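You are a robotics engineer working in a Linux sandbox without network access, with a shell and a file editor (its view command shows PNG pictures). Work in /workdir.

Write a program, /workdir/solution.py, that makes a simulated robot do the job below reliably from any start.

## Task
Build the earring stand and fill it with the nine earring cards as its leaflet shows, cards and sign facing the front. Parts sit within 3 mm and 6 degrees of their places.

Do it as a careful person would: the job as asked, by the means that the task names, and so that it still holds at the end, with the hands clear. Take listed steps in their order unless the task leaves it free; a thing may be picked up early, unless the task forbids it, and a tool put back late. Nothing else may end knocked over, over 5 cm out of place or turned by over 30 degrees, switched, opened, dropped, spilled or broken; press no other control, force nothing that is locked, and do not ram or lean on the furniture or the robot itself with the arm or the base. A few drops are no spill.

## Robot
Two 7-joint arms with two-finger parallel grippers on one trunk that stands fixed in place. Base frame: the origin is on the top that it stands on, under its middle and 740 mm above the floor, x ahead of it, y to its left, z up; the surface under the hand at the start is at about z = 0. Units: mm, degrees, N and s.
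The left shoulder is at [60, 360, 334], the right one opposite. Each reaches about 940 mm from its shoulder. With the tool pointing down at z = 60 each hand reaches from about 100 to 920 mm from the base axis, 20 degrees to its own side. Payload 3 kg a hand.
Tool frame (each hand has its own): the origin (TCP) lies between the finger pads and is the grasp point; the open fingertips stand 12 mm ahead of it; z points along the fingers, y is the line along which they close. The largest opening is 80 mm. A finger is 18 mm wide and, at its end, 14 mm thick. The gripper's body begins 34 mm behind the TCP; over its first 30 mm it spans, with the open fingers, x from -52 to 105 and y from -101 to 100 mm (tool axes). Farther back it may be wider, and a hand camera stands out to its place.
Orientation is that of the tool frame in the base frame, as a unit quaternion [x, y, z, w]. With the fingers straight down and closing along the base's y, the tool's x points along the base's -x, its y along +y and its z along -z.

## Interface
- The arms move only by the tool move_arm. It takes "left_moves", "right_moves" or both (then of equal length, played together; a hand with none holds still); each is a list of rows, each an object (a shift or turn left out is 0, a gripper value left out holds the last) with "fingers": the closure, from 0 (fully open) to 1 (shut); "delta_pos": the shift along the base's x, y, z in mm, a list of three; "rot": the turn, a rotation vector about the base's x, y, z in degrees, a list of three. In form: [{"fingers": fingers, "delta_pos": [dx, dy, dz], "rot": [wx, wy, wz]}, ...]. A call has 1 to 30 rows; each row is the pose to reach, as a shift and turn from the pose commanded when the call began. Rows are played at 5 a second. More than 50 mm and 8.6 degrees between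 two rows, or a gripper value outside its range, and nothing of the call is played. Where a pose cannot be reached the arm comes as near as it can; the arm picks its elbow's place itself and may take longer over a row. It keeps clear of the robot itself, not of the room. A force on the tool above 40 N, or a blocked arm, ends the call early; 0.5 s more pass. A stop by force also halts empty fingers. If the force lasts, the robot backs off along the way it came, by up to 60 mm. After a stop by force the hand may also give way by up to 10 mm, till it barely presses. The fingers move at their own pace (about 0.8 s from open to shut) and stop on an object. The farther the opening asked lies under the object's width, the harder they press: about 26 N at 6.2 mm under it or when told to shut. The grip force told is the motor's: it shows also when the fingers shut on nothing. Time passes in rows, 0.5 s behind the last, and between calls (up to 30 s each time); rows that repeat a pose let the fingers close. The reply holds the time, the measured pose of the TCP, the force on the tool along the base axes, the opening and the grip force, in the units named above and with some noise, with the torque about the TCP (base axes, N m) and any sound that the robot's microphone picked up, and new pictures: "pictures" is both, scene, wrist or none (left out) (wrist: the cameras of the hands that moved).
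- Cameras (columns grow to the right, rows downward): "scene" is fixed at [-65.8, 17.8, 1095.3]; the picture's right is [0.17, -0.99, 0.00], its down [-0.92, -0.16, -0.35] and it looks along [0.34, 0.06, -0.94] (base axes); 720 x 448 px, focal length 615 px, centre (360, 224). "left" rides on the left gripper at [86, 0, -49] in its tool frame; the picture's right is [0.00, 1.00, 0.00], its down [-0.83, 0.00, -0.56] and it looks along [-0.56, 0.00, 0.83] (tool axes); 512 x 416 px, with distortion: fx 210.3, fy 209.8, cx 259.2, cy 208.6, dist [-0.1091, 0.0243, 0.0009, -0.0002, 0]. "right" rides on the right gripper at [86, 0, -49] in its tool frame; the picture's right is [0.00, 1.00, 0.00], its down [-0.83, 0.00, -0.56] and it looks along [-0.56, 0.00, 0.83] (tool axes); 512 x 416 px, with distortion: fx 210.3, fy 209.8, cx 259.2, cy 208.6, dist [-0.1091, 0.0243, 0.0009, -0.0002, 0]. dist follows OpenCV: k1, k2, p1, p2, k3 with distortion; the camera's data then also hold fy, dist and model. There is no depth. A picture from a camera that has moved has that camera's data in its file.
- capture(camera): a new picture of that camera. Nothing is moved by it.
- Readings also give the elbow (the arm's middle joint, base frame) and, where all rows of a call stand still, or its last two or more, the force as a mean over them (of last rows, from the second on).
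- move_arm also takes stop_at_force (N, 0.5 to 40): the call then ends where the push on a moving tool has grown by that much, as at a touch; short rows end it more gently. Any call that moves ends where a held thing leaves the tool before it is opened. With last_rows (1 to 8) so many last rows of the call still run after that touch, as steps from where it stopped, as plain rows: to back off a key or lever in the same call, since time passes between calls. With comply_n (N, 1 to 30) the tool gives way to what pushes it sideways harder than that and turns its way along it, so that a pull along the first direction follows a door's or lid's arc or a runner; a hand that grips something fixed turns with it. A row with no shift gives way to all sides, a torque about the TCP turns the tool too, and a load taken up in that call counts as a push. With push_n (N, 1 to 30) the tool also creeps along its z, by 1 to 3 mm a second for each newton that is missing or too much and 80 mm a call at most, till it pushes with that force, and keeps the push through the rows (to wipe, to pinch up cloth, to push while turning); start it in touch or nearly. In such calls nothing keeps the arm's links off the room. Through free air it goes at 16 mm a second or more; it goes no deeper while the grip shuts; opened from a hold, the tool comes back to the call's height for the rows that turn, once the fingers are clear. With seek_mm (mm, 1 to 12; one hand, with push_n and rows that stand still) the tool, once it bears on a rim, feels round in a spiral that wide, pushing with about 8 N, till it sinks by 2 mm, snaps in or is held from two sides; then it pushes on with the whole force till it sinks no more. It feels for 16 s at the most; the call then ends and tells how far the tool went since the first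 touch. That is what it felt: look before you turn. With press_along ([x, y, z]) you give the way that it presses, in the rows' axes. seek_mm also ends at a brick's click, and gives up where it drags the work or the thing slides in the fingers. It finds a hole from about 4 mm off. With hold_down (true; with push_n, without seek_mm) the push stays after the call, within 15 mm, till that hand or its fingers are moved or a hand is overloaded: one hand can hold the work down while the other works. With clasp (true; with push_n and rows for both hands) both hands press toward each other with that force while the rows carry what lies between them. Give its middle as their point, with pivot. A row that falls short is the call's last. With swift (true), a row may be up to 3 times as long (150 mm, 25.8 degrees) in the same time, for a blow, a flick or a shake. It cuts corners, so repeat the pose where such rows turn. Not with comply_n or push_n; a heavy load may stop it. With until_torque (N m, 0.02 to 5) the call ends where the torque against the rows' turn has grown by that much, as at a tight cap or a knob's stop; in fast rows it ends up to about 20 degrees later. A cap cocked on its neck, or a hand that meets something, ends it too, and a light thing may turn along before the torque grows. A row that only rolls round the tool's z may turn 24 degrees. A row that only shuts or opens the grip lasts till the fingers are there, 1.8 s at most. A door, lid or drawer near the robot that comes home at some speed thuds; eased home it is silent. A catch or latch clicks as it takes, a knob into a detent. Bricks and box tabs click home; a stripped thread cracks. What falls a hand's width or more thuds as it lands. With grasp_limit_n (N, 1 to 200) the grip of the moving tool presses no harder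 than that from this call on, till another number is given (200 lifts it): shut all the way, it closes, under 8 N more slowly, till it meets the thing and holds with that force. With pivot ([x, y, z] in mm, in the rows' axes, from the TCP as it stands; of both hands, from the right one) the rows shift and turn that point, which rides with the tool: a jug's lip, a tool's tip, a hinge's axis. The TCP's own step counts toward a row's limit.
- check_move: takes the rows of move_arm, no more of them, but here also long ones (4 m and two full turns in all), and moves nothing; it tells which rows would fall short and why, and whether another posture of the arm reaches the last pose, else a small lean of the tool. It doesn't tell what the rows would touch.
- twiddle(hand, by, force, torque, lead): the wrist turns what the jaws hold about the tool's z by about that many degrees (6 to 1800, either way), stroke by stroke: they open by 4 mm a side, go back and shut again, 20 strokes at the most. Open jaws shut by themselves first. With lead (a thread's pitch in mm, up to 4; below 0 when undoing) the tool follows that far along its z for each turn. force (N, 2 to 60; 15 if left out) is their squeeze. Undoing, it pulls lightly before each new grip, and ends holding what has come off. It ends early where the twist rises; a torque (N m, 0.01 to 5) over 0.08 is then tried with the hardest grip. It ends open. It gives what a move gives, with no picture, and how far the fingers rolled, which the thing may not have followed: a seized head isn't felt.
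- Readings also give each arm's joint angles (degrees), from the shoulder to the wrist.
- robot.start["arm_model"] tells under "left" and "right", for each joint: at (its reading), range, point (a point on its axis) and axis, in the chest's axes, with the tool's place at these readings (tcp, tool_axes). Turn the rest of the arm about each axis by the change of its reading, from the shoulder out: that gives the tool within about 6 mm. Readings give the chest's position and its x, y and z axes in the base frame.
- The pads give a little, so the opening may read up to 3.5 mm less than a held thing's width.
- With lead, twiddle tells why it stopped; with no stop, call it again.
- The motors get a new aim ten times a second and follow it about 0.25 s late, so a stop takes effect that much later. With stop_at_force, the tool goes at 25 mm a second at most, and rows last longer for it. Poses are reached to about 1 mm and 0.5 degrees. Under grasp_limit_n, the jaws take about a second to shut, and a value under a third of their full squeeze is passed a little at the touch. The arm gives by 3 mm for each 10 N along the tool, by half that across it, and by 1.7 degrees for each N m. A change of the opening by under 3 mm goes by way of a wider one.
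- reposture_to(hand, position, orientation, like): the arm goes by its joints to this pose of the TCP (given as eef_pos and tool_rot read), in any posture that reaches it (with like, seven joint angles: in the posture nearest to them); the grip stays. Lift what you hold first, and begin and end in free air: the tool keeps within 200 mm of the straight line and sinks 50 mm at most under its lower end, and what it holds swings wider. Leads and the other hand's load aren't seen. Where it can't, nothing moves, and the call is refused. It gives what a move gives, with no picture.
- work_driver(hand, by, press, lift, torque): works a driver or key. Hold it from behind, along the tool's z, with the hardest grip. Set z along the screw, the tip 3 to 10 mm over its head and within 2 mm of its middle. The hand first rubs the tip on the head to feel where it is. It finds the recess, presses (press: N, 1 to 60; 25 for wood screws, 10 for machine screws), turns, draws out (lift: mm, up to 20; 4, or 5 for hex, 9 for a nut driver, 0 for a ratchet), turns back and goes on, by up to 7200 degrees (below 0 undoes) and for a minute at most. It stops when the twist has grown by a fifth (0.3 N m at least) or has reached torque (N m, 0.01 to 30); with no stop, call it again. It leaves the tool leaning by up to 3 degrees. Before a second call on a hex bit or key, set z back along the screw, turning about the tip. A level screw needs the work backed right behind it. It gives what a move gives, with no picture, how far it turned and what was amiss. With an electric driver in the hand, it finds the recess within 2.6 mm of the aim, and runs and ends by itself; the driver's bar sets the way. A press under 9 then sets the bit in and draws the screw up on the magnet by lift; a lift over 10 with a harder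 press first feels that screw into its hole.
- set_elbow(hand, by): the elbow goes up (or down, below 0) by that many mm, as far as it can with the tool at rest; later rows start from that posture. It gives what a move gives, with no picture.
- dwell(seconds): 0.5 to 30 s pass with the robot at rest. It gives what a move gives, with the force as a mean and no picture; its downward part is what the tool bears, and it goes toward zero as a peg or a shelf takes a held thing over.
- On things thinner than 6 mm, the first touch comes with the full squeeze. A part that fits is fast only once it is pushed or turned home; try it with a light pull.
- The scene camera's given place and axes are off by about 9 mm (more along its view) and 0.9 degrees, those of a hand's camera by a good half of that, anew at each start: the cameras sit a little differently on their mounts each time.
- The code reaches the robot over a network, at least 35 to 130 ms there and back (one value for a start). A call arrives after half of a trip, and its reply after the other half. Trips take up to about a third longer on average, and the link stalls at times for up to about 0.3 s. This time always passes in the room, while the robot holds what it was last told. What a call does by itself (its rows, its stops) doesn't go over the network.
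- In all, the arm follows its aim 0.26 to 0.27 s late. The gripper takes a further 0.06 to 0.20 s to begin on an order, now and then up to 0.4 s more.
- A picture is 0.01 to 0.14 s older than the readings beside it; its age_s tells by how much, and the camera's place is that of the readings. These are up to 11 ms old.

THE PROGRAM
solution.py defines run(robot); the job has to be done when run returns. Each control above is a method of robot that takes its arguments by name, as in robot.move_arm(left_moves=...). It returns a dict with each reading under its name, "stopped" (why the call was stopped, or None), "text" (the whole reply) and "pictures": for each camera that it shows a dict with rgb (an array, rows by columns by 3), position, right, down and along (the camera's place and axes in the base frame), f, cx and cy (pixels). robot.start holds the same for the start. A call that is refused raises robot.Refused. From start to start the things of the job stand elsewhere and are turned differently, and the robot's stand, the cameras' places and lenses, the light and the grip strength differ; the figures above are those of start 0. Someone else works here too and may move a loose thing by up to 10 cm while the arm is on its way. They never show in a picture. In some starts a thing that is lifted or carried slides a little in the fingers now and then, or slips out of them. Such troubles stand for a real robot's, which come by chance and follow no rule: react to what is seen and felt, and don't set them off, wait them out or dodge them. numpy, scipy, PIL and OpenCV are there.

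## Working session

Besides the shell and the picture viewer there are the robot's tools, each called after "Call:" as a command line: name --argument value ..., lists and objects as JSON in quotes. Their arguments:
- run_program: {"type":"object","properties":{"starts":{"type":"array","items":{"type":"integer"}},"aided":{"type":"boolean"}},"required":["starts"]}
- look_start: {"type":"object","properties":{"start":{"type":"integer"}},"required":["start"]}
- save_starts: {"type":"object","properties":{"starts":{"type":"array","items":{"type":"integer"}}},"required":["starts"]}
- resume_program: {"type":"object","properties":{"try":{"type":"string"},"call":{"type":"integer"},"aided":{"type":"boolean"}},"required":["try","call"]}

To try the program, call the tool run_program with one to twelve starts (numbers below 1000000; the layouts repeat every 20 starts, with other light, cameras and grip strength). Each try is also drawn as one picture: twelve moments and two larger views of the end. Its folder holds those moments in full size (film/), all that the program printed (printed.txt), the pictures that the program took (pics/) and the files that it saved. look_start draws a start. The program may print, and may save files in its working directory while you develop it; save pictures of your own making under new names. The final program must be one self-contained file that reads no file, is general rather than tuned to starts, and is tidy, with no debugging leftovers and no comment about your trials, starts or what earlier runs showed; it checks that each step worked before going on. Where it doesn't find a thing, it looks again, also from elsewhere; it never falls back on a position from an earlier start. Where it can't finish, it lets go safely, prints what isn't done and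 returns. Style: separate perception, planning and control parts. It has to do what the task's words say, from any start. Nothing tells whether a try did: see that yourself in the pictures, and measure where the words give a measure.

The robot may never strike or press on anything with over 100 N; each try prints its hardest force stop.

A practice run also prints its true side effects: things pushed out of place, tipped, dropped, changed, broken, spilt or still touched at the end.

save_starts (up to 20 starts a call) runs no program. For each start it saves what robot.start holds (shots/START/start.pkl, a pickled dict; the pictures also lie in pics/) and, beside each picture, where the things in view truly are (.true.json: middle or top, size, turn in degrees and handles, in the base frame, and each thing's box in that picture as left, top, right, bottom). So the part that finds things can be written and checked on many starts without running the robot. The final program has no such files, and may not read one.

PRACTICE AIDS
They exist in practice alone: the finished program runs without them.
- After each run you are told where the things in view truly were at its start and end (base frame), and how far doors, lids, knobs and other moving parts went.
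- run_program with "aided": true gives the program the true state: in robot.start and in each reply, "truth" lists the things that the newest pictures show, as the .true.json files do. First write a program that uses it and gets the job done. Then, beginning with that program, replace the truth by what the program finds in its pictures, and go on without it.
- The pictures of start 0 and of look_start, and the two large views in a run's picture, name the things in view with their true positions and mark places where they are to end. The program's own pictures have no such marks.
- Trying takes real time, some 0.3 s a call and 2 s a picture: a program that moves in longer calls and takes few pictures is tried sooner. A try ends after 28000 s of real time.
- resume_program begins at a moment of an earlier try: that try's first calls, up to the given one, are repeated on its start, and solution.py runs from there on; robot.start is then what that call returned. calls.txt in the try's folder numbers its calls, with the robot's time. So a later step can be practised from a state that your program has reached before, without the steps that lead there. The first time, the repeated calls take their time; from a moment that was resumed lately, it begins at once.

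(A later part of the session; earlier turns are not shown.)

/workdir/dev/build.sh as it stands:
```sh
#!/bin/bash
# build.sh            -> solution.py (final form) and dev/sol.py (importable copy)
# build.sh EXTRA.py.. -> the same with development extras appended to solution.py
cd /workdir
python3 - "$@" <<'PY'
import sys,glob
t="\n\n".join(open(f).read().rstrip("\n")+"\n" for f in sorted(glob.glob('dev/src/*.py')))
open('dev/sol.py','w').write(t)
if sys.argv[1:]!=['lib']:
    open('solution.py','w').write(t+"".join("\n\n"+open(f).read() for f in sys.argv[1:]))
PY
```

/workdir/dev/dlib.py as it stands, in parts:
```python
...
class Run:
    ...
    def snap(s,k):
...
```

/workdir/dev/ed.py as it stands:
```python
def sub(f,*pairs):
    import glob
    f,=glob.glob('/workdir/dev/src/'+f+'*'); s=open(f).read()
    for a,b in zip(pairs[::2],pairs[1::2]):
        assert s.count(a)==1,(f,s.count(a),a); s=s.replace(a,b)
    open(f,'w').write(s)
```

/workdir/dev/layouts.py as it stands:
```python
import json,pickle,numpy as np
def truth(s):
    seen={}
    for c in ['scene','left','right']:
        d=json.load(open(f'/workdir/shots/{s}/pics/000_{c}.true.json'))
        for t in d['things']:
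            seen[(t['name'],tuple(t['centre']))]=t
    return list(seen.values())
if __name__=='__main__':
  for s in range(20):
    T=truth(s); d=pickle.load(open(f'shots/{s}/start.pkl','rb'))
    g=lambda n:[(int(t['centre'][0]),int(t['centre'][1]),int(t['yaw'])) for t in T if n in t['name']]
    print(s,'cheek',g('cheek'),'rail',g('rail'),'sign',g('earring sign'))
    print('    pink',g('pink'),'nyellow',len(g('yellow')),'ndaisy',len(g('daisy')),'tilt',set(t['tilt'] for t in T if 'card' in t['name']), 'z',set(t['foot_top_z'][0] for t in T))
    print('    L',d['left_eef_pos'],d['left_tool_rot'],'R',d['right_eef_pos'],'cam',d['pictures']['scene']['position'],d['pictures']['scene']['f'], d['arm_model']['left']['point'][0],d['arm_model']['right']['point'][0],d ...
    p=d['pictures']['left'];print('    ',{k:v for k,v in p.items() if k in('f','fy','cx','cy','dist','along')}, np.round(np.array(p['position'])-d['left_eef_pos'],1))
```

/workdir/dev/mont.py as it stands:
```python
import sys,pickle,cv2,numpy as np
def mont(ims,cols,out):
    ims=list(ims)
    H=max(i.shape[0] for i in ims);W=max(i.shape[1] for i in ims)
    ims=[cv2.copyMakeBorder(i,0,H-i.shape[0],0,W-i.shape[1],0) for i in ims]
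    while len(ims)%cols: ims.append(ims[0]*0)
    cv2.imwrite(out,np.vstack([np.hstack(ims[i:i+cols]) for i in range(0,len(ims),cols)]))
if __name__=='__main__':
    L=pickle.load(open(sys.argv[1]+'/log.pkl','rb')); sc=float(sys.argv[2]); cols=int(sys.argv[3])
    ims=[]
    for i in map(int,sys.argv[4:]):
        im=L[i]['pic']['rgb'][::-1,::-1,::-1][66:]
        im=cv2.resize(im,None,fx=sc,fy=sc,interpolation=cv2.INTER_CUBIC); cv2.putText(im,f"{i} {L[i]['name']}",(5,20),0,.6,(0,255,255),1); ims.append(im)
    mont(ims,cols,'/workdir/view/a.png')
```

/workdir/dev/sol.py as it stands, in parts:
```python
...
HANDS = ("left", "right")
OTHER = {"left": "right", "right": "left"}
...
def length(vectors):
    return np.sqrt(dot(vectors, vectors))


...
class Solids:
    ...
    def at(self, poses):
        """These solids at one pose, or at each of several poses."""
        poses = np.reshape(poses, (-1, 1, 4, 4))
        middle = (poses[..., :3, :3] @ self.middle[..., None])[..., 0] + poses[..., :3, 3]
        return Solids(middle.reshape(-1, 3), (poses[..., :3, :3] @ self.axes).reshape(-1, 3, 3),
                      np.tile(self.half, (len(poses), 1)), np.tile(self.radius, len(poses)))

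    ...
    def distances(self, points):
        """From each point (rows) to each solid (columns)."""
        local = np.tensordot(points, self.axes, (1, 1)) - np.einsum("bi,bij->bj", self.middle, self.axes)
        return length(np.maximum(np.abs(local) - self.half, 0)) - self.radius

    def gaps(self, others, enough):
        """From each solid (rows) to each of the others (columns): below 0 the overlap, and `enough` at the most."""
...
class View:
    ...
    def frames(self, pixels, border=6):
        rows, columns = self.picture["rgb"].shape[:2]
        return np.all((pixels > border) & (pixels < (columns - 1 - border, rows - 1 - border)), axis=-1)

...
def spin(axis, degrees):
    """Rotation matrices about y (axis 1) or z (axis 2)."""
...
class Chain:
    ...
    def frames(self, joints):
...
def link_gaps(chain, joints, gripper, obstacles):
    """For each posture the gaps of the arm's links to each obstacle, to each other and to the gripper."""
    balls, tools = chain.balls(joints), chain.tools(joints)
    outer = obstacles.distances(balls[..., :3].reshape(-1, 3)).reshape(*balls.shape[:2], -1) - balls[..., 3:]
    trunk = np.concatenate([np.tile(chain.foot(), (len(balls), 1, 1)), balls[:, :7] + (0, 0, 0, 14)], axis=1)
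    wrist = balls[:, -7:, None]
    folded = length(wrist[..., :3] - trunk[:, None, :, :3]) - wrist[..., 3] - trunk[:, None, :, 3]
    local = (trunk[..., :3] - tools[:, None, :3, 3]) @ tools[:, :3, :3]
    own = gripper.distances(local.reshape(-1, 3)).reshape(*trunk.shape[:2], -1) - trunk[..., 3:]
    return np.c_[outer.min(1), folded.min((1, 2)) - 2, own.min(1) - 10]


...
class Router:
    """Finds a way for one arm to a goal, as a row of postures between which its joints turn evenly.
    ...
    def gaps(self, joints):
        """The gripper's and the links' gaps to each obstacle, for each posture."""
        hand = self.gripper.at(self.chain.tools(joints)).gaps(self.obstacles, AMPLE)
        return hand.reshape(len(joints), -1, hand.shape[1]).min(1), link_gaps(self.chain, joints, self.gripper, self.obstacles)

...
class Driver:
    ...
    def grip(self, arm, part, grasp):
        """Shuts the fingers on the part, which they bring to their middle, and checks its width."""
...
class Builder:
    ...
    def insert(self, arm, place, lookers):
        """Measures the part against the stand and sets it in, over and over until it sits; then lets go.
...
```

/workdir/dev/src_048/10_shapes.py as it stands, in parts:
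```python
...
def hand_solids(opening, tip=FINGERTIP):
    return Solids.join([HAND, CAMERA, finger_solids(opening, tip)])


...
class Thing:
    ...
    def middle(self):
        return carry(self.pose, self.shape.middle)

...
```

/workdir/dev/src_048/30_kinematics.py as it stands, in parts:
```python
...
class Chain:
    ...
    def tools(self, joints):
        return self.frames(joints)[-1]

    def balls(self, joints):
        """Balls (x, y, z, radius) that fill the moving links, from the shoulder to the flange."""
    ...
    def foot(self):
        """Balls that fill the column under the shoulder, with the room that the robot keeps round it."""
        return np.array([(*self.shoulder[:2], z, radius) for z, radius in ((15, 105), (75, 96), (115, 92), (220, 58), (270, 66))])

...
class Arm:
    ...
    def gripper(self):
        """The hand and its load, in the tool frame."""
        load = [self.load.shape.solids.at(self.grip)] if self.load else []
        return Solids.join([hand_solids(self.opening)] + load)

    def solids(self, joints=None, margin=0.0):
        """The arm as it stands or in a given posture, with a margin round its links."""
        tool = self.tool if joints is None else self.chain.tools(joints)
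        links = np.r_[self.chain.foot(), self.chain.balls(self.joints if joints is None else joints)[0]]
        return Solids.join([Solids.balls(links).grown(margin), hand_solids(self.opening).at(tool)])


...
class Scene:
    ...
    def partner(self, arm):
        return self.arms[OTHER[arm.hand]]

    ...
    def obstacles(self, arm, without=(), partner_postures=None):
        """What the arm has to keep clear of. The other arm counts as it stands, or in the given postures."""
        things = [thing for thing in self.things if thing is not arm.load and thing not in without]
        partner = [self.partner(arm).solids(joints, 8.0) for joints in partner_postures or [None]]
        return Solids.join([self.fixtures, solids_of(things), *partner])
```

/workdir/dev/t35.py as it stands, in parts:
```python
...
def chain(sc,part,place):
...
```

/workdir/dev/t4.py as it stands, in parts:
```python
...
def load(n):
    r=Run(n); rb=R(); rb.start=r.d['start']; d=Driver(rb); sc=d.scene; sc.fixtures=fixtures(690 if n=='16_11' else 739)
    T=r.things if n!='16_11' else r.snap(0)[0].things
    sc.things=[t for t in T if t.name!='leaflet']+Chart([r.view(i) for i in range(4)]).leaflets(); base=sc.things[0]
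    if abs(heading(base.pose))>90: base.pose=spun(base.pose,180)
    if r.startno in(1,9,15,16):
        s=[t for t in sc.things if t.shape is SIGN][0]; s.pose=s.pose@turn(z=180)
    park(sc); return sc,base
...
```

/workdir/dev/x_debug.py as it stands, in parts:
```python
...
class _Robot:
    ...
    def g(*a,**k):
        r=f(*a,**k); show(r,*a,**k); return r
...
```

```bash
cd /workdir; grep -n "STOPPED" -B5 -A3 runs/048_start160/dbg.txt runs/048_start154/dbg.txt -h | cut -c1-220; cat > dev/t48.py <<'E'
import sys; sys.path.insert(0,'/workdir/dev')
from dlib import *
r=Run(sys.argv[1]); n=int(sys.argv[2])
for c in r.d['calls'][n-6:n+1]:
    h=c['kw'].get('hand')
    if not h: print(c['n'],c['k']); continue
    sc,_,_=r.snap(c['snap']); a=sc.arms[h]; p=sc.partner(a)
    for x in (a,p): x.joints=np.array(c['before'][x.hand]); x.tool=x.chain.tools(x.joints)[0]
    print(c['n'],h,a.load and a.load.name,'t %.1f'%c.get('t',0),a.joints.round(),'->',np.round(c['kw']['like']),'got',np.round(c.get('after',c['before'])[h]),c.get('stopped'),'partner',p.joints.round(),np.round(c.get('after',c['before'])[p.hand]))
    R=Router(sc,a,np.array(c['kw']['like'])); J=np.r_[np.linspace(a.joints,c['kw']['like'],9),[c.get('after',c['before'])[h]]]; g=R.gaps(J)
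    print('    hand',g[0].min(1).round(),'links',g[1].min(1).round(),g[1].argmin(1),len(R.obstacles.radius))
E
dev/py dev/t48.py 48_160 281 | tr -s ' '; dev/py dev/t48.py 48_154 825 | tr -s ' '; sed -n 1,60p dev/src/30_kinematics.py
```

```text
124- fit64 rail [37] [0.35 0.5 0. 0. -0. 0.09] agree 0.79 doubt 0.69
125- glide 273 l togo [-0.32 -0.13 -0.2 ] off [0.32 0.13 0.2 ] [-0.16 -0.02 -0.11] F [0.2, 0.0, -0.3] w 32.4
126- glide 274 l togo [0.06 -0.53 -0.7 ] off [-0.06 0.53 0.7 ] [-0.16 -0.02 -0.11] F [-0.5, 0.4, 0.0] w 32.4
127- grip 17.5 F [-0.4, -0.1, -0.8] [0.02, -0.1, 0.05]
128- DELIVER left 3 cost 0.3 [45. -2. -2. 149. -9. 39. -39.] call 276 t 436 snap 15
129:STOPPED 281 reposture_to stopped (left hand): the arm was blocked; the commanded pose is now the measured one
130-TEXT 281 reposture_to the left forearm leant on something, up to 27 N
131-TROUBLE in deliver the left arm was stopped on its way snap 16
132-NOTE look_over call 282 t 447 snap 17
--
358- glide 815 l togo [-0.31 0.5 -0. ] off [0.31 -0.5 0. ] [-0.11 0.13 0.06] F [0.0, -0.3, -0.5] w 21.9
359- glide 816 l togo [-0.63 -0.4 -0.5 ] off [0.63 0.4 0.5 ] [-0.11 0.13 0.06] F [-0.8, 0.2, 0.3] w 21.9
360- grip 1.3 F [0.3, 0.7, 0.4] [-0.02, 0.0, 0.0]
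361- DELIVER left 3 cost 1.1 [-20. -1. -30. 163. 39. 79. 5.] call 818 t 1420 snap 51
362- glide 820 l togo [0.17 0.07 0.19] off [-0.17 -0.07 -0.19] [0.11 0.03 0.04] F [-0.2, 0.1, -0.3] w 1.3
363:STOPPED 825 reposture_to stopped (left hand): the arm was blocked (arm near the other arm); the commanded pose is now the measured one
364-TROUBLE in deliver the right arm was stopped on its way snap 52
365-NOTE look_over call 826 t 1435 snap 53
366- fit127 base [97, 96, 95] [-0.54 -0.02 0. 0. -0. 0.07] agree 0.85 doubt 0.60
--
370-NOTE examine left call 850 t 1469 snap 54
371- fit131 drop card [98, 99] [0.3 -0.06 0.16 0.41 0. 0.2 ] agree 0.92 doubt 0.73
372- flips drop card [98, 99] [0. 0. -0.39 -0.42] 
373- DELIVER left 3 cost 1.2 [-20. -1. -30. 164. 39. 79. 5.] call 860 t 1482 snap 55
374- glide 871 l togo [-0.18 0.26 0.79] off [0.18 -0.26 -0.79] [0.07 -0.02 -0.11] F [-0.5, -0.6, -0.3] w 1.3
375:STOPPED 882 reposture_to stopped (left hand): the arm was blocked (arm near the other arm); the commanded pose is now the measured one
376-TROUBLE in deliver the right arm was stopped on its way snap 56
377-NOTE look_over call 883 t 1516 snap 57
378- fit132 base [103, 102, 101] [0.1 -0.04 -0. 0. -0. -0.03] agree 0.85 doubt 0.60
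276 move_arm
277 left rail t 438.3 [ 64. 35. -0. 110. -13. 32. -106.] -> [ 64. 29. 2. 103. -6. 28. -100.] got [ 62. 29. 4. 103. -8. 28. -99.] None partner [ 1. -45. -0. 95. -0. 110. -30.] [ 1. -45. -0. 95. -0. 110. -30.]
 hand [ 9. 10. 11. 13. 15. 18. 27. 30. 30. 30.] links [28. 29. 30. 31. 32. 33. 34. 36. 38. 41.] [1 1 1 1 1 1 1 1 1 1] 104
278 left rail t 440.7 [ 62. 29. 4. 103. -8. 28. -99.] -> [ 50. 10. -2. 97. 4. 64. -75.] got [ 51. 10. -3. 97. 4. 64. -76.] None partner [ 1. -45. -0. 95. -0. 110. -30.] [ 1. -45. -0. 95. -0. 110. -30.]
 hand [30. 30. 30. 30. 30. 30. 30. 30. 30. 30.] links [41. 46. 46. 46. 46. 46. 46. 47. 47. 47.] [1 5 5 5 5 5 5 5 5 5] 104
279 left rail t 442.3 [ 51. 10. -3. 97. 4. 64. -76.] -> [ 37. -8. -7. 91. 14. 100. -50.] got [ 40. -8. -10. 91. 13. 100. -50.] None partner [ 1. -45. -0. 95. -0. 110. -30.] [ 1. -45. -0. 95. -0. 110. -30.]
 hand [30. 30. 30. 30. 30. 30. 30. 30. 30. 30.] links [47. 47. 47. 47. 47. 48. 48. 48. 49. 48.] [5 5 5 5 5 5 5 5 5 5] 104
280 left rail t 444.0 [ 40. -8. -10. 91. 13. 100. -50.] -> [ 23. -26. -12. 85. 24. 135. -25.] got [ 23. -26. -12. 85. 24. 135. -25.] None partner [ 1. -45. -0. 95. -0. 110. -30.] [ 1. -45. -0. 95. -0. 110. -30.]
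 hand [30. 30. 30. 30. 30. 30. 30. 30. 30. 30.] links [48. 49. 49. 50. 50. 51. 52. 53. 54. 53.] [5 5 5 5 5 5 5 5 5 5] 104
281 left rail t 445.7 [ 23. -26. -12. 85. 24. 135. -25.] -> [ 10. -44. -17. 79. 34. 171. -0.] got [ 11. -43. -16. 80. 32. 165. -3.] stopped (left hand): the arm was blocked; the commanded pose is now the measured one partner [ 1. -45. -0. 95. -0. 110. -30.] [ 1. -45. -0. 95. -0. 110. -30.]
 hand [30. 30. 30. 30. 30. 30. 30. 30. 30. 30.] links [53. 54. 55. 56. 57. 58. 59. 60. 61. 60.] [5 5 5 5 5 5 5 5 5 5] 104
282 left rail t 447.3 [ 11. -43. -16. 80. 32. 165. -3.] -> [ 23. -26. -12. 85. 24. 135. -25.] got [ 23. -26. -12. 85. 24. 136. -25.] None partner [ 1. -45. -0. 95. -0. 110. -30.] [ 1. -45. -0. 95. -0. 110. -30.]
 hand [30. 30. 30. 30. 30. 30. 30. 30. 30. 30.] links [60. 59. 58. 57. 56. 56. 55. 54. 53. 54.] [5 5 5 5 5 5 5 5 5 5] 104
820 move_arm
821 right None t 1429.0 [ 1. -45. -0. 95. -0. 110. -30.] -> [ 15. -26. 4. 100. 3. 79. 2.] got [ 14. -26. 5. 100. 3. 79. 2.] None partner [-27. -1. -22. 163. 40. 79. 5.] [-27. -1. -22. 164. 40. 79. 5.]
 hand [30. 30. 30. 30. 30. 30. 30. 30. 30. 30.] links [67. 65. 64. 63. 62. 61. 60. 59. 58. 58.] [5 5 5 5 5 5 5 5 5 5] 108
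822 right None t 1430.5 [ 14. -26. 5. 100. 3. 79. 2.] -> [ 29. -6. 9. 105. 5. 48. 34.] got [ 27. -6. 10. 105. 5. 49. 34.] None partner [-27. -1. -22. 164. 40. 79. 5.] [-27. -1. -22. 163. 40. 79. 5.]
 hand [30. 30. 30. 30. 30. 30. 30. 30. 30. 30.] links [58. 57. 56. 55. 54. 53. 53. 52. 51. 52.] [5 5 5 5 5 5 5 5 5 5] 108
823 right None t 1432.1 [ 27. -6. 10. 105. 5. 49. 34.] -> [ 43. 13. 13. 110. 8. 17. 66.] got [ 42. 13. 14. 110. 8. 18. 67.] None partner [-27. -1. -22. 163. 40. 79. 5.] [-27. -1. -22. 164. 40. 79. 5.]
 hand [30. 30. 30. 30. 30. 30. 30. 30. 30. 30.] links [52. 51. 50. 50. 49. 49. 48. 48. 48. 48.] [5 5 5 5 5 5 5 5 5 5] 108
824 right None t 1433.2 [ 42. 13. 14. 110. 8. 18. 67.] -> [ 50. 22. 15. 113. 10. 2. 82.] got [ 51. 22. 14. 112. 12. 2. 80.] None partner [-27. -1. -22. 164. 40. 79. 5.] [-27. -1. -22. 163. 40. 79. 5.]
 hand [30. 30. 30. 30. 30. 30. 30. 30. 30. 30.] links [48. 48. 47. 47. 47. 47. 47. 47. 47. 47.] [5 5 5 5 5 5 5 5 5 5] 108
825 right None t 1434.4 [ 51. 22. 14. 112. 12. 2. 80.] -> [ 57. 32. 18. 115. 11. -13. 98.] got [ 54. 27. 17. 113. 16. -5. 85.] stopped (left hand): the arm was blocked (arm near the other arm); the commanded pose is now the measured one partner [-27. -1. -22. 163. 40. 79. 5.] [-27. -1. -22. 163. 40. 79. 5.]
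 hand [30. 30. 30. 30. 26. 20. 30. 30. 30. 26.] links [47. 47. 46. 46. 41. 33. 25. 20. 17. 36.] [ 5 5 5 5 74 74 74 74 74 74] 108
826 right None t 1435.4 [ 54. 27. 17. 113. 16. -5. 85.] -> [ 51. 22. 14. 112. 12. 2. 80.] got [ 51. 22. 14. 112. 13. 2. 79.] None partner [-27. -1. -22. 163. 40. 79. 5.] [-27. -1. -22. 163. 40. 79. 5.]
 hand [26. 29. 30. 30. 30. 30. 30. 30. 30. 30.] links [36. 42. 46. 46. 46. 46. 47. 47. 47. 47.] [74 74 5 5 5 5 5 5 5 5] 108
# ======================================================================================================
# Planning
# ======================================================================================================

UPPER_ARM = np.array([82.5, 0.0, 316.0])
FOREARM = np.array([-82.5, 0.0, 384.0])
WRIST_OFFSET = 88.0
TOOL_LENGTH = 207.0
# The arms keep out of postures that reach round the mast, lean far back or bend the hand back onto the forearm.
WORKING_RANGE = np.array([(-115, 115), (-60, 180), (-130, 130), (0, 180), (-125, 125), (-22, 180), (-360, 360)], float)
PARKED = np.array([0.0, -45, 0, 95, 0, 110, -30])
SHOWING = np.array([42.0, -15, 0, 105, 0, 90, 42])


def spin(axis, degrees):
    """Rotation matrices about y (axis 1) or z (axis 2)."""
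    cos, sin = np.cos(np.radians(degrees)), np.sin(np.radians(degrees))
    i, j = (axis + 1) % 3, (axis + 2) % 3
    matrices = np.zeros((len(degrees), 3, 3))
    matrices[:, axis, axis] = 1
    matrices[:, i, i], matrices[:, i, j], matrices[:, j, i], matrices[:, j, j] = cos, -sin, sin, cos
    return matrices


class Chain:
    """The kinematics of one arm, in terms of its joint readings."""

    def __init__(self, model, chest):
        self.shoulder = np.add(model["point"][0], chest)
        self.signs = np.array([np.sign(model["axis"][0][2]), 1.0] * 4)[:7]
        self.low, self.high = np.clip(np.transpose(model["range"]), *WORKING_RANGE.T)

    def frames(self, joints):
        q = np.reshape(joints, (-1, 7)) * self.signs
        first = spin(2, q[:, 0])
        upper = first @ spin(1, q[:, 1]) @ spin(2, q[:, 2])
        fore = upper @ spin(1, q[:, 3])
        last = fore @ spin(2, q[:, 4]) @ spin(1, q[:, 5])
        elbow = self.shoulder + upper @ UPPER_ARM
        wrist = elbow + fore @ FOREARM
        tool = np.tile(np.eye(4), (len(q), 1, 1))
        tool[:, :3, :3] = last @ spin(2, q[:, 6])
        tool[:, :3, 3] = wrist + last @ (-WRIST_OFFSET, 0, TOOL_LENGTH)
        return first, upper, fore, last, elbow, wrist, tool

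    def tools(self, joints):
        return self.frames(joints)[-1]

    def balls(self, joints):
        """Balls (x, y, z, radius) that fill the moving links, from the shoulder to the flange."""
        first, upper, fore, last, elbow, wrist, _ = self.frames(joints)
        aside = self.signs[0] * Y
        balls = [(self.shoulder + y * first @ aside + z * upper @ Z, 58) for y, z in
                 ((-76, 0), (-25, 0), (25, 0), (76, 0), (30, 65), (0, 125), (0, 180), (0, 240))]
        balls += [(elbow + upper @ ((-40, 0, -40) + 35 * aside), 55), (elbow + fore @ ((-40, 0, 40) - 35 * aside), 55)]
        balls += [(elbow + y * upper @ aside, 55) for y in (-58, 0, 58)]
        balls += [(wrist - last @ (12 * aside), 52), (wrist - last @ ((44, 0, 8) + 4 * aside), 55)]
        balls += [(wrist + y * last @ aside - z * fore @ Z, r) for y, z, r in
                  ((0, 305, 58), (0, 230, 58), (45, 180, 42), (78, 130, 32), (90, 75, 34), (82, 0, 52), (15, 0, 54))]
        balls += [(wrist + last @ (-WRIST_OFFSET, 0, z), r) for z, r in ((-35, 49), (15, 49), (70, 52))]
```

```bash
cd /workdir; sed -n 60,72p dev/src/30_kinematics.py; grep -n "^HAND\b\|^CAMERA\|^HAND =" -A3 dev/src/10_shapes.py | cut -c1-200; cat > dev/t49.py <<'E'
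import sys; sys.path.insert(0,'/workdir/dev')
from dlib import *
r=Run('48_160'); c=r.d['calls'][280]; sc,_,_=r.snap(c['snap']); a=sc.arms['left']
def fore(chain,J,grip):
    b,t=chain.balls(J)[:,15:20],chain.tools(J); loc=(b[...,:3]-t[:,None,:3,3])@t[:,:3,:3]
    return grip.distances(loc.reshape(-1,3)).reshape(*b.shape[:2],-1)-b[...,3:]
g=fore(a.chain,np.array([c['after']['left']]),a.gripper())[0]; print('contact',g.round())
rows=[]
for d in sorted(glob.glob('/workdir/runs/04[25678]_start*/dbg.pkl')):
    for c in pickle.load(open(d,'rb'))['calls']:
        h=c['kw'].get('hand')
        if h and 'after' in c: rows.append((h=='left',*c['after'][h]))
R=np.array(rows); G=np.zeros(len(R))
for h,m in (('left',R[:,0]==1),('right',R[:,0]==0)): G[m]=fore(sc.arms[h].chain,R[m,1:],hand_solids(80)).min((1,2))
print(len(R),'j6',np.histogram(R[:,6],[-30,-20,-10,0,110,120,130,140,150,160,180]))
print('gap',np.histogram(G,[-50,-10,0,5,10,15,20,25,30,40,500]))
for i in np.argsort(G)[:8]: print(R[i].round(),G[i].round())
r=Run('48_154')
for n in (825,882):
    c=r.d['calls'][n-1]; sc,_,_=r.snap(c['snap']); a,p=sc.arms['right'],sc.arms['left']; p.joints=np.array(c['after']['left']); p.tool=p.chain.tools(p.joints)[0]; S=p.solids()
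    print(n,np.round(c['before']['right']),np.round(c['after']['right']),np.round(c['kw']['like']),'opening',a.opening,'foot',len(p.chain.foot()))
    for J in (c['before']['right'],c['after']['right'],c['kw']['like']):
        g=a.gripper().at(a.chain.tools(J)).gaps(S,90); i,j=np.unravel_index(g.argmin(),g.shape); b=a.chain.balls(J)[0]; l=S.distances(b[:,:3])-b[:,3:]; k,m=np.unravel_index(l.argmin(),l.shape)
        print('  tool',a.chain.tools(J)[0,:3,3].round(),'hand part',i,'vs',j,S.middle[j].round(),g.min().round(),'link',k,'vs',m,S.middle[m].round(),l.min().round())
E
dev/py dev/t49.py | tr -s ' '
```

```text
        balls += [(wrist + last @ (-WRIST_OFFSET, 0, z), r) for z, r in ((-35, 49), (15, 49), (70, 52))]
        return np.stack([np.c_[middle, np.full(len(middle), radius)] for middle, radius in balls], 1)

    def are_alike(self, joints, others):
        return length(np.diff(self.balls([joints, others]), axis=0)).max() < 40

    def foot(self):
        """Balls that fill the column under the shoulder, with the room that the robot keeps round it."""
        return np.array([(*self.shoulder[:2], z, radius) for z, radius in ((15, 105), (75, 96), (115, 92), (220, 58), (270, 66))])

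    def postures(self, tool):
        """All the postures that reach the pose, for a fine row of angles of the last joint."""
        q7 = np.arange(self.low[6], self.high[6], 2.0) * self.signs[6]
136:HAND = Solids.boxes([(-20, 20, -95, 95, -45, -35), (-24, 24, -102, 102, -82, -45), (-33, 33, -102, 102, -125, -82),
137-                     (-53, -20, -19, 19, -82, -45)])
138:CAMERA = Solids.boxes([(72, 111, -22, 22, -84, -46), (25, 80, -12, 12, -101, -68)])
139-FINGERTIP, FINGER_FLANK = 12.0, 9.0
140-WIDEST = 80.0
141-
contact [[133. 136. 158. 171. 87. 120. 117. 126. 131. 116. 125. 129. 21.]
 [ 78. 79. 92. 119. 13. 49. 80. 83. 85. 79. 81. 83. -22.]
 [ 69. 66. 68. 114. -3. 32. 97. 98. 100. 86. 83. 81. 26.]
 [ 71. 61. 52. 120. 31. 50. 128. 128. 125. 112. 105. 94. 91.]
 [ 87. 60. 35. 119. 56. 59. 155. 153. 144. 139. 131. 114. 137.]]
32930 j6 (array([ 6, 440, 814, 29209, 1623, 341, 182, 142, 82, 91]), array([-30, -20, -10, 0, 110, 120, 130, 140, 150, 160, 180]))
gap (array([ 23, 23, 14, 22, 25, 22, 25, 36, 91, 32649]), array([-50, -10, 0, 5, 10, 15, 20, 25, 30, 40, 500]))
[ 0. -33. -22. -24. 111. -50. 171. 31.] -21.0
[ 0. -25. -14. -17. 109. -51. 171. 15.] -21.0
[ 1. 54. 18. -42. 44. 12. 171. 17.] -20.0
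[ 1. -27. -38. 21. 62. 6. 170. 36.] -19.0
[ 1. -27. -38. 20. 62. 6. 170. 35.] -18.0
[ 0. -91. -52. 14. 117. -49. 172. -79.] -18.0
[ 1. -40. -52. 4. 143. 10. 171. 99.] -17.0
[ 1. -46. 27. 35. 103. 56. 172. 109.] -17.0
825 [ 51. 22. 14. 112. 12. 2. 80.] [ 54. 27. 17. 113. 16. -5. 85.] [ 57. 32. 18. 115. 11. -13. 98.] opening 27.4 foot 5
 tool [391. 294. 299.] hand part 0 vs 0 [ 60. 360. 15.] 90.0 link 20 vs 8 [ 95. 293. 334.] 94.0
 tool [342. 315. 254.] hand part 4 vs 8 [ 95. 293. 334.] 70.0 link 20 vs 8 [ 95. 293. 334.] 44.0
 tool [294. 328. 214.] hand part 4 vs 8 [ 95. 293. 334.] 38.0 link 20 vs 8 [ 95. 293. 334.] 25.0
882 [ 54. 28. 17. 96. 20. -16. 92.] [ 54. 30. 19. 102. 20. -16. 89.] [ 57. 30. 13. 109. 6. -16. 100.] opening 80.1 foot 5
 tool [409. 367. 447.] hand part 0 vs 0 [ 60. 360. 15.] 90.0 link 20 vs 9 [ 73. 333. 399.] 89.0
 tool [378. 363. 365.] hand part 0 vs 0 [ 60. 360. 15.] 90.0 link 20 vs 8 [ 96. 293. 334.] 44.0
 tool [348. 349. 296.] hand part 4 vs 8 [ 96. 293. 334.] 79.0 link 20 vs 8 [ 96. 293. 334.] 33.0
```

```bash
cd /workdir; grep -l "near the other arm" runs/*/dbg.txt; cat > dev/t50.py <<'E'
import sys; sys.path.insert(0,'/workdir/dev')
from dlib import *
import collections
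sc,_,_=Run('48_160').snap(0); C=collections.defaultdict(list)
for d in sorted(glob.glob('/workdir/runs/04[25678]_start*/dbg.pkl')):
    cs=[c for c in pickle.load(open(d,'rb'))['calls'] if c['kw'].get('hand') and 'after' in c]
    B={h:sc.arms[h].chain.balls(np.array([c['after'][h] for c in cs])) for h in HANDS}
    for k,c in enumerate(cs):
        h=c['kw']['hand']; a=B[h][k]; b=np.r_[sc.arms[OTHER[h]].chain.foot(),B[OTHER[h]][k]]
        g=length(a[:,None,:3]-b[None,:,:3])-a[:,None,3]-b[None,:,3]; i,j=np.unravel_index(g.argmin(),g.shape)
        if g.min()<50: C[int(i),int(j)].append(int(g.min()))
for k,v in sorted(C.items()): print(k,len(v),sorted(v)[:8])
E
dev/py dev/t50.py
```

```text
runs/048_start154/dbg.txt
(1, 25) 2 [35, 36]
(2, 25) 51 [23, 24, 24, 24, 25, 25, 25, 26]
(3, 25) 448 [15, 15, 15, 19, 20, 20, 21, 21]
(3, 27) 2 [17, 22]
(3, 28) 10 [46, 47, 47, 48, 48, 49, 49, 49]
(3, 29) 8 [24, 26, 28, 31, 35, 35, 44, 44]
(13, 15) 1 [31]
(13, 17) 4 [30, 40, 45, 46]
(13, 22) 1 [46]
(13, 24) 1 [32]
(13, 27) 1 [25]
(15, 25) 2 [26, 35]
(16, 22) 1 [44]
(16, 23) 1 [27]
(16, 24) 2 [25, 29]
(16, 25) 3 [15, 16, 18]
(17, 20) 2 [39, 40]
(17, 21) 1 [13]
(18, 20) 6 [17, 19, 23, 40, 45, 49]
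(18, 21) 8 [17, 18, 27, 28, 28, 31, 31, 31]
(19, 14) 2 [22, 35]
(19, 20) 29 [22, 24, 24, 25, 26, 26, 28, 28]
(19, 21) 5 [32, 32, 33, 34, 36]
(20, 4) 4 [28, 29, 40, 41]
(20, 7) 11 [31, 31, 35, 36, 37, 37, 37, 37]
(20, 8) 555 [11, 13, 13, 14, 15, 15, 16, 16]
(20, 9) 3 [33, 45, 46]
(20, 10) 1 [49]
(20, 14) 6 [26, 28, 30, 31, 31, 36]
(20, 25) 1 [42]
(20, 27) 5 [34, 35, 37, 41, 48]
(20, 28) 1 [43]
(20, 29) 2 [39, 41]
(21, 8) 1 [45]
(21, 27) 1 [48]
(22, 6) 1 [35]
(22, 7) 4 [17, 22, 24, 38]
(22, 8) 58 [14, 18, 21, 22, 22, 22, 22, 23]
(22, 11) 1 [27]
(22, 13) 2 [19, 21]
(22, 15) 1 [47]
(22, 16) 1 [24]
(22, 17) 4 [26, 27, 47, 49]
(22, 22) 2 [21, 48]
(22, 23) 3 [37, 39, 43]
(22, 24) 1 [24]
(22, 25) 8 [23, 31, 38, 38, 40, 41, 47, 47]
(23, 8) 73 [12, 13, 16, 18, 18, 22, 22, 23]
(23, 17) 1 [44]
(23, 25) 1 [30]
(24, 8) 20 [21, 25, 27, 27, 28, 35, 35, 38]
(24, 23) 1 [48]
(24, 24) 2 [42, 45]
```

```bash
cd /workdir; cat > dev/t51.py <<'E'
import sys; sys.path.insert(0,'/workdir/dev')
from dlib import *
r=Run('48_154'); sc,_,_=r.snap(0); A=sc.arms
def local(h,J,K):
    p=A[OTHER[h]]; up=p.chain.frames(K)[0]@spin(1,np.reshape(K,(-1,7))[:,1]); w=A[h].chain.balls(J)[:,20,:3]-p.chain.shoulder
    return np.einsum('nij,ni->nj',up,w)*(1,p.chain.signs[0],1)
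for n in (825,882):
    c=r.d['calls'][n-1]; a=A['right'].chain.balls(c['after']['right'])[0]; b=np.r_[A['left'].chain.foot(),A['left'].chain.balls(c['after']['left'])[0]]
    g=length(a[:,None,:3]-b[None,:,:3])-a[:,None,3]-b[None,:,3]
    print(n,a[20].round(),'in link 2 frame',local('right',c['after']['right'],c['after']['left']).round(),[(int(i),int(j),int(g[i,j])) for i,j in zip(*np.unravel_index(np.argsort(g,None)[:5],g.shape))])
    hs=hand_solids(2).at(A['left'].chain.tools(c['after']['left'])); d=hs.distances(a[:,:3])-a[:,3:]; print('  links to left hand',np.unravel_index(d.argmin(),d.shape),d.min().round(),'hands',hand_solids(80).at(A['right'].chain.tools(c['after']['right'])).gaps(hs,200).min().round())
P=[]
for d in sorted(glob.glob('/workdir/runs/04[25678]_start*/dbg.pkl')):
    cs=[c for c in pickle.load(open(d,'rb'))['calls'] if c['kw'].get('hand') and 'after' in c and not c['stopped']]
    for h in HANDS:
        k=[c for c in cs if c['kw']['hand']==h]; P.append(local(h,np.array([c['after'][h] for c in k]),np.array([c['after'][OTHER[h]] for c in k])))
P=np.concatenate(P); P=P[length(P-(0,76,0))<160]; print(len(P),np.percentile(P,[0,5,50,95,100],axis=0).round())
E
dev/py dev/t51.py | tr -s ' '
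```

```text
825 [186. 173. 367. 52.] in link 2 frame [[ 28. 224. 33.]] [(20, 8, 43), (20, 9, 88), (20, 7, 93), (21, 8, 100), (19, 8, 109)]
 links to left hand (np.int64(24), np.int64(4)) 158.0 hands 85.0
882 [198. 214. 418. 52.] in link 2 frame [[ 54. 194. 83.]] [(20, 8, 43), (20, 9, 63), (20, 7, 85), (21, 8, 86), (20, 10, 95)]
 links to left hand (np.int64(24), np.int64(4)) 181.0 hands 98.0
586 [[ -42. 38. -142.]
 [ 32. 59. -123.]
 [ 103. 129. -45.]
 [ 139. 202. 50.]
 [ 158. 223. 102.]]
```

```bash
cd /workdir; dev/py - <<'E'
import sys; sys.path.insert(0,'dev')
from ed import sub
sub('31','''    local = (trunk[..., :3] - tools[:, None, :3, 3]) @ tools[:, :3, :3]
    own = gripper.distances(local.reshape(-1, 3)).reshape(*trunk.shape[:2], -1) - trunk[..., 3:]
''','''    limb = np.concatenate([trunk, balls[:, 15:18]], axis=1)
    local = (limb[..., :3] - tools[:, None, :3, 3]) @ tools[:, :3, :3]
    own = gripper.distances(local.reshape(-1, 3)).reshape(*limb.shape[:2], -1) - limb[..., 3:]
''')
E
dev/build.sh lib; dev/py dev/t48.py 48_160 281 | tr -s ' ' | tail -6 | cut -c1-160
dev/py - <<'E'
import sys; sys.path.insert(0,'dev')
from dlib import *
sc,_,_=Run('48_160').snap(0); ch=sc.arms['left'].chain
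J=np.array([[0,0,0,90,0,a,b] for a in range(-20,180,10) for b in range(-180,180,15)],float)
b,t=ch.balls(J)[:,15:18],ch.tools(J); loc=(b[...,:3]-t[:,None,:3,3])@t[:,:3,:3]
g=(hand_solids(80).distances(loc.reshape(-1,3)).reshape(*b.shape[:2],-1)-b[...,3:]).min((1,2)).reshape(20,-1)
print(g.min(1).round())
E
grep -n -E "^==|LOWER|no seat|TROUBLE|NOTE" runs/048_start182/dbg.txt | grep -B1 -E "LOWER False" | cut -c1-100; grep -n "find_fallen hoop" -B8 -A8 runs/048_start151/dbg.txt | cut -c1-160
```

```text
280 left rail t 444.0 [ 40. -8. -10. 91. 13. 100. -50.] -> [ 23. -26. -12. 85. 24. 135. -25.] got [ 23. -26. -12. 85. 24. 135. -25.] None partner [ 1. -45. -0. 
 hand [30. 30. 30. 30. 30. 30. 30. 30. 30. 30.] links [48. 49. 49. 50. 50. 51. 52. 53. 54. 53.] [5 5 5 5 5 5 5 5 5 5] 104
281 left rail t 445.7 [ 23. -26. -12. 85. 24. 135. -25.] -> [ 10. -44. -17. 79. 34. 171. -0.] got [ 11. -43. -16. 80. 32. 165. -3.] stopped (left hand): the arm
 hand [30. 30. 30. 30. 30. 30. 30. 30. 30. 30.] links [ 53. 54. 46. 34. 17. -2. -20. -38. -54. -32.] [ 5 5 109 109 117 117 117 117 117 117] 104
282 left rail t 447.3 [ 11. -43. -16. 80. 32. 165. -3.] -> [ 23. -26. -12. 85. 24. 135. -25.] got [ 23. -26. -12. 85. 24. 136. -25.] None partner [ 1. -45. -0. 
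 hand [30. 30. 30. 30. 30. 30. 30. 30. 30. 30.] links [-32. -18. -3. 13. 29. 40. 51. 54. 53. 54.] [117 117 117 117 117 109 109 5 5 5] 104
[209. 217. 220. 218. 214. 208. 200. 191. 180. 169. 156. 142. 128. 113.  97.  75.  54.  29.   2. -20.]
282:== middle card on the middle rail call 685 t 1150 snap 39
299: LOWER False h 13.4
311: LOWER False h 7.4
316:NOTE examine left call 739 t 1237 snap 43
333: LOWER False h 5.0
345: LOWER False h 3.9
357: LOWER False h 3.6
--
450:== left card on the bottom rail call 1028 t 1694 snap 55
466: LOWER False h 12.8
246- glide 546 r togo [-0.39 0.09 -0.68] off [0.39 -0.09 0.68] [0.07 -0.06 -0.06] F [0.9, -0.3, 0.0] w 49.7
247- glide 547 r togo [0.12 0.49 -0.02] off [-0.12 -0.49 0.02] [-0.01 0.05 -0.01] F [-0.3, 0.4, -0.8] w 49.7
248- glide 548 r togo [-0.18 0.29 -0.02] off [0.18 -0.29 0.02] [0.1 -0.09 -0.04] F [0.6, 0.6, -0.4] w 49.7
249- glide 549 r togo [-0.59 0. -0.03] off [0.59 -0. 0.03] [-0.02 0. 0.07] F [0.4, -0.2, 0.2] w 49.7
250- glide 550 r TOUCH togo [-0.98 0.1 -1.69] off [0.75 0.09 -0.09] [-0. 0. 0.] F [0.8, 0.2, 0.1] w 49.7
251- glide 551 r TOUCH togo [-0.75 -0.29 -2.41] off [0.75 0.29 0. ] [-0. 0. 0.] F [-0.8, -0.1, 1.2] w 49.7
252- LOWER True h 0.2
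253- fit96 hoop card [66, 67] [0. 0. 0. 0. 0. 0.] agree 0.43 doubt 1.79
254:NOTE find_fallen hoop card [270.8 80.11 120.9 ] call 558 t 940 snap 34
255-NOTE unlike 566 [105. -1. -49. 119. 12. 70. 51.] [64. -1. -9. 119. 12. 70. 50.]
256- fit97 hoop card [68, 69, 70, 71] [-0.85 -0.09 -0.03 0.16 -1.61 -0.2 ] agree 0.76 doubt 1.29
257- fit98 hoop card [68, 69, 70, 71] [0. 0. 0. 0. 0. 0.] agree 0.37 doubt 2.29
258- fit99 hoop card [68, 69, 70, 71] [0.1 2.19 -3.12 -0.51 -0.4 0.51] agree 0.73 doubt 4.70
259- fit100 hoop card [68, 69, 70, 71] [-0.19 -3.56 3.19 -0.54 -0.35 0.25] agree 0.71 doubt 4.78
260- fit101 hoop card [68, 69, 70, 71] [0.09 -0.06 -2.12 0.14 -0. -0.48] agree 0.70 doubt 6.55
261- fit102 hoop card [68, 69, 70, 71] [-0.09 0.42 -1.99 0.21 0.2 -0.32] agree 0.75 doubt 4.31
262- fit103 hoop card [68, 69, 70, 71] [0.08 -2.16 3.01 -0.26 0.2 -0.18] agree 0.64 doubt 4.08
```

```bash
cd /workdir; sed -n 283,375p runs/048_start182/dbg.txt | grep -v -E "meanF|flips| base | rail " | grep -E "fit|TOUCH|LOWER|FEEL|NOTE|FETCH|DELIV|holds" | cut -c1-140
```

```text
 FETCH hoop card [198.93 634.4 5. ] left grasp [0. 0. 67.] [0. -0.36 -0.93] w1.5 r0 cost 0.4 [-69. 4. 3. 160. 22. 35. -163.] call 685 t 1150
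 fit107 card block [79] [-1.26 0.04 -0. 0. 0. -0.16] agree 0.84 doubt 0.70
 DELIVER left 3 cost 6.7 [-59. -33. 39. 167. 43. 62. -145.] call 706 t 1187 snap 41
 fit110 hoop card [80, 81] [0.15 -0.1 0.14 -0.18 0. -0.17] agree 0.74 doubt 1.16
 glide 718 l TOUCH togo [-1.18 0.51 -4.32] off [-0.09 -0.52 0.03] [-0. -0. -0.] F [0.7, 0.8, -0.3] w 1.1
 FEEL [-0. -0. 0.]
 LOWER False h 13.4
 fit113 hoop card [82, 83] [0.15 -0.05 -0. -0.03 0.03 -0.18] agree 0.77 doubt 1.16
 glide 728 l TOUCH togo [-0.06 0.97 0.02] off [0.06 -0.97 -0.02] [-0. 0. 0.] F [-0.3, 0.5, 1.2] w 1.1
 glide 730 l TOUCH togo [0.1 3.55 -1.33] off [-0.12 0.01 0.04] [0. -0. 0.] F [0.5, 1.2, 0.0] w 1.1
 glide 731 l TOUCH togo [-1.27 4.25 -8.91] off [-0.02 0.1 0.05] [0. 0. -0.] F [-0.5, 0.1, 0.9] w 1.1
 FEEL [0. 0. 0.]
 LOWER False h 7.4
 fit116 hoop card [84, 85] [0.04 -0.04 0.17 -0.28 -0.02 -0.22] agree 0.81 doubt 1.11
NOTE examine left call 739 t 1237 snap 43
 fit117 hoop card [86, 87] [1.08 -0.01 5.48 -0.19 0.62 0.12] agree 0.85 doubt 0.77
 DELIVER left 3 cost 5.1 [-64. -35. 42. 166. 44. 66. -147.] call 758 t 1270 snap 44
 fit120 hoop card [88, 89] [-0.06 -0.09 0.27 -0.02 -0.06 -0.05] agree 0.79 doubt 1.15
 glide 791 l TOUCH togo [-2.08 0.59 -5.62] off [1. 0.02 -0.18] [-0. -0. -0.] F [-0.1, 0.4, 0.0] w 0.7
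 FEEL [-0. 0. 0.]
 LOWER False h 5.0
 fit123 hoop card [90, 91] [-0.07 -0.05 0.24 0.15 -0.07 -0.15] agree 0.73 doubt 1.11
 glide 804 l TOUCH togo [-1.63 0.71 -5.43] off [0.59 -0.13 -0.12] [-0. 0. 0.] F [-0.8, -0.3, 0.6] w 0.7
 FEEL [-0. 0. 0.]
 LOWER False h 3.9
 fit126 hoop card [92, 93] [0.02 0.06 0.35 -0.06 -0.05 0.05] agree 0.75 doubt 1.14
 glide 817 l TOUCH togo [-0.69 0.08 -5.1 ] off [-0.25 0.45 0.09] [-0. -0. 0.] F [0.2, 0.2, 0.8] w 0.7
 FEEL [0. -0. 0.]
 LOWER False h 3.6
 fit129 hoop card [94, 95] [0.02 -0. 0.29 0.08 -0.05 -0.09] agree 0.74 doubt 1.14
 glide 830 l TOUCH togo [-1.35 0.98 -4.72] off [0.44 -0.47 -0.13] [0. -0. 0.] F [-1.1, 1.4, 1.5] w 0.7
 glide 831 l TOUCH togo [-0.54 0.27 -2.37] off [0.54 -0.27 0. ] [0. -0. 0.] F [0.4, 0.4, 0.5] w 0.7
 LOWER True h 3.1
 fit130 hoop card [96, 97] [-0.15 -0.4 0.08 0.47 0.47 -0.4 ] agree 0.92 doubt 1.07
 holds [0.25 -0.4 0.07 0.49 -4.03 -0.39]
 fit132 hoop card [98, 99] [-0.02 -0.2 -0.03 0.04 -1.66 0.15] agree 0.78 doubt 0.93
```

```bash
cd /workdir && ls dev dev/src && wc -l dev/src/*.py && diff -r dev/src dev/src_048; cat dev/build.sh
```

```text
dev:
b1.py
build.sh
c1.py
c2.py
c3.py
cal0.py
cal1.py
cal6.pkl
cal_cam.npy
cal_eef.npy
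cal_mix.npy
colours.pkl
colours3.pkl
dlib.py
ed.py
ev.py
fr.py
gaps.py
lay.py
layouts.py
mkres.py
mont.py
o2.py
ortho.py
py
repost.pkl
sol.py
solution_keep.py
src
src_024
src_027
src_029
src_032
src_037
src_040
src_042
src_045
src_046
src_047
src_048
src_old1
t1.py
t10.py
t11.py
t12.py
t13.py
t14.py
t15.py
t16.py
t17.py
t18.py
t19.py
t2.py
t20.py
t21.py
t22.py
t23.py
t24.py
t25.py
t26.py
t27.py
t28.py
t29.py
t3.py
t30.py
t31.py
t32.py
t33.py
t34.py
t35.py
t36.py
t37.py
t38.py
t39.py
t4.py
t40.py
t41.py
t42.py
t43.py
t44.py
t45.py
t46.py
t47.py
t48.py
t49.py
t5.py
t50.py
t51.py
t6.py
t7.py
t8.py
t9.py
x_debug.py
x_drop.py
x_go.py
x_go1.py
x_job.py
x_one.py
x_probe.py
x_res.py
x_survey.py
x_tmp.py
xlib.py

dev/src:
00_geometry.py
10_shapes.py
20_views.py
21_fit.py
22_find.py
30_kinematics.py
31_routes.py
32_grasps.py
33_places.py
34_transfers.py
40_control.py
50_survey.py
51_build.py
   190 dev/src/00_geometry.py
   180 dev/src/10_shapes.py
    94 dev/src/20_views.py
   242 dev/src/21_fit.py
   256 dev/src/22_find.py
   165 dev/src/30_kinematics.py
   202 dev/src/31_routes.py
   132 dev/src/32_grasps.py
    95 dev/src/33_places.py
   301 dev/src/34_transfers.py
   206 dev/src/40_control.py
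   175 dev/src/50_survey.py
   301 dev/src/51_build.py
  2539 total
diff -r dev/src/31_routes.py dev/src_048/31_routes.py
16,18c16,17
<     limb = np.concatenate([trunk, balls[:, 15:18]], axis=1)
<     local = (limb[..., :3] - tools[:, None, :3, 3]) @ tools[:, :3, :3]
<     own = gripper.distances(local.reshape(-1, 3)).reshape(*limb.shape[:2], -1) - limb[..., 3:]
---
>     local = (trunk[..., :3] - tools[:, None, :3, 3]) @ tools[:, :3, :3]
>     own = gripper.distances(local.reshape(-1, 3)).reshape(*trunk.shape[:2], -1) - trunk[..., 3:]
#!/bin/bash
# build.sh            -> solution.py (final form) and dev/sol.py (importable copy)
# build.sh EXTRA.py.. -> the same with development extras appended to solution.py
cd /workdir
python3 - "$@" <<'PY'
import sys,glob
t="\n\n".join(open(f).read().rstrip("\n")+"\n" for f in sorted(glob.glob('dev/src/*.py')))
open('dev/sol.py','w').write(t)
if sys.argv[1:]!=['lib']:
    open('solution.py','w').write(t+"".join("\n\n"+open(f).read() for f in sys.argv[1:]))
PY
```

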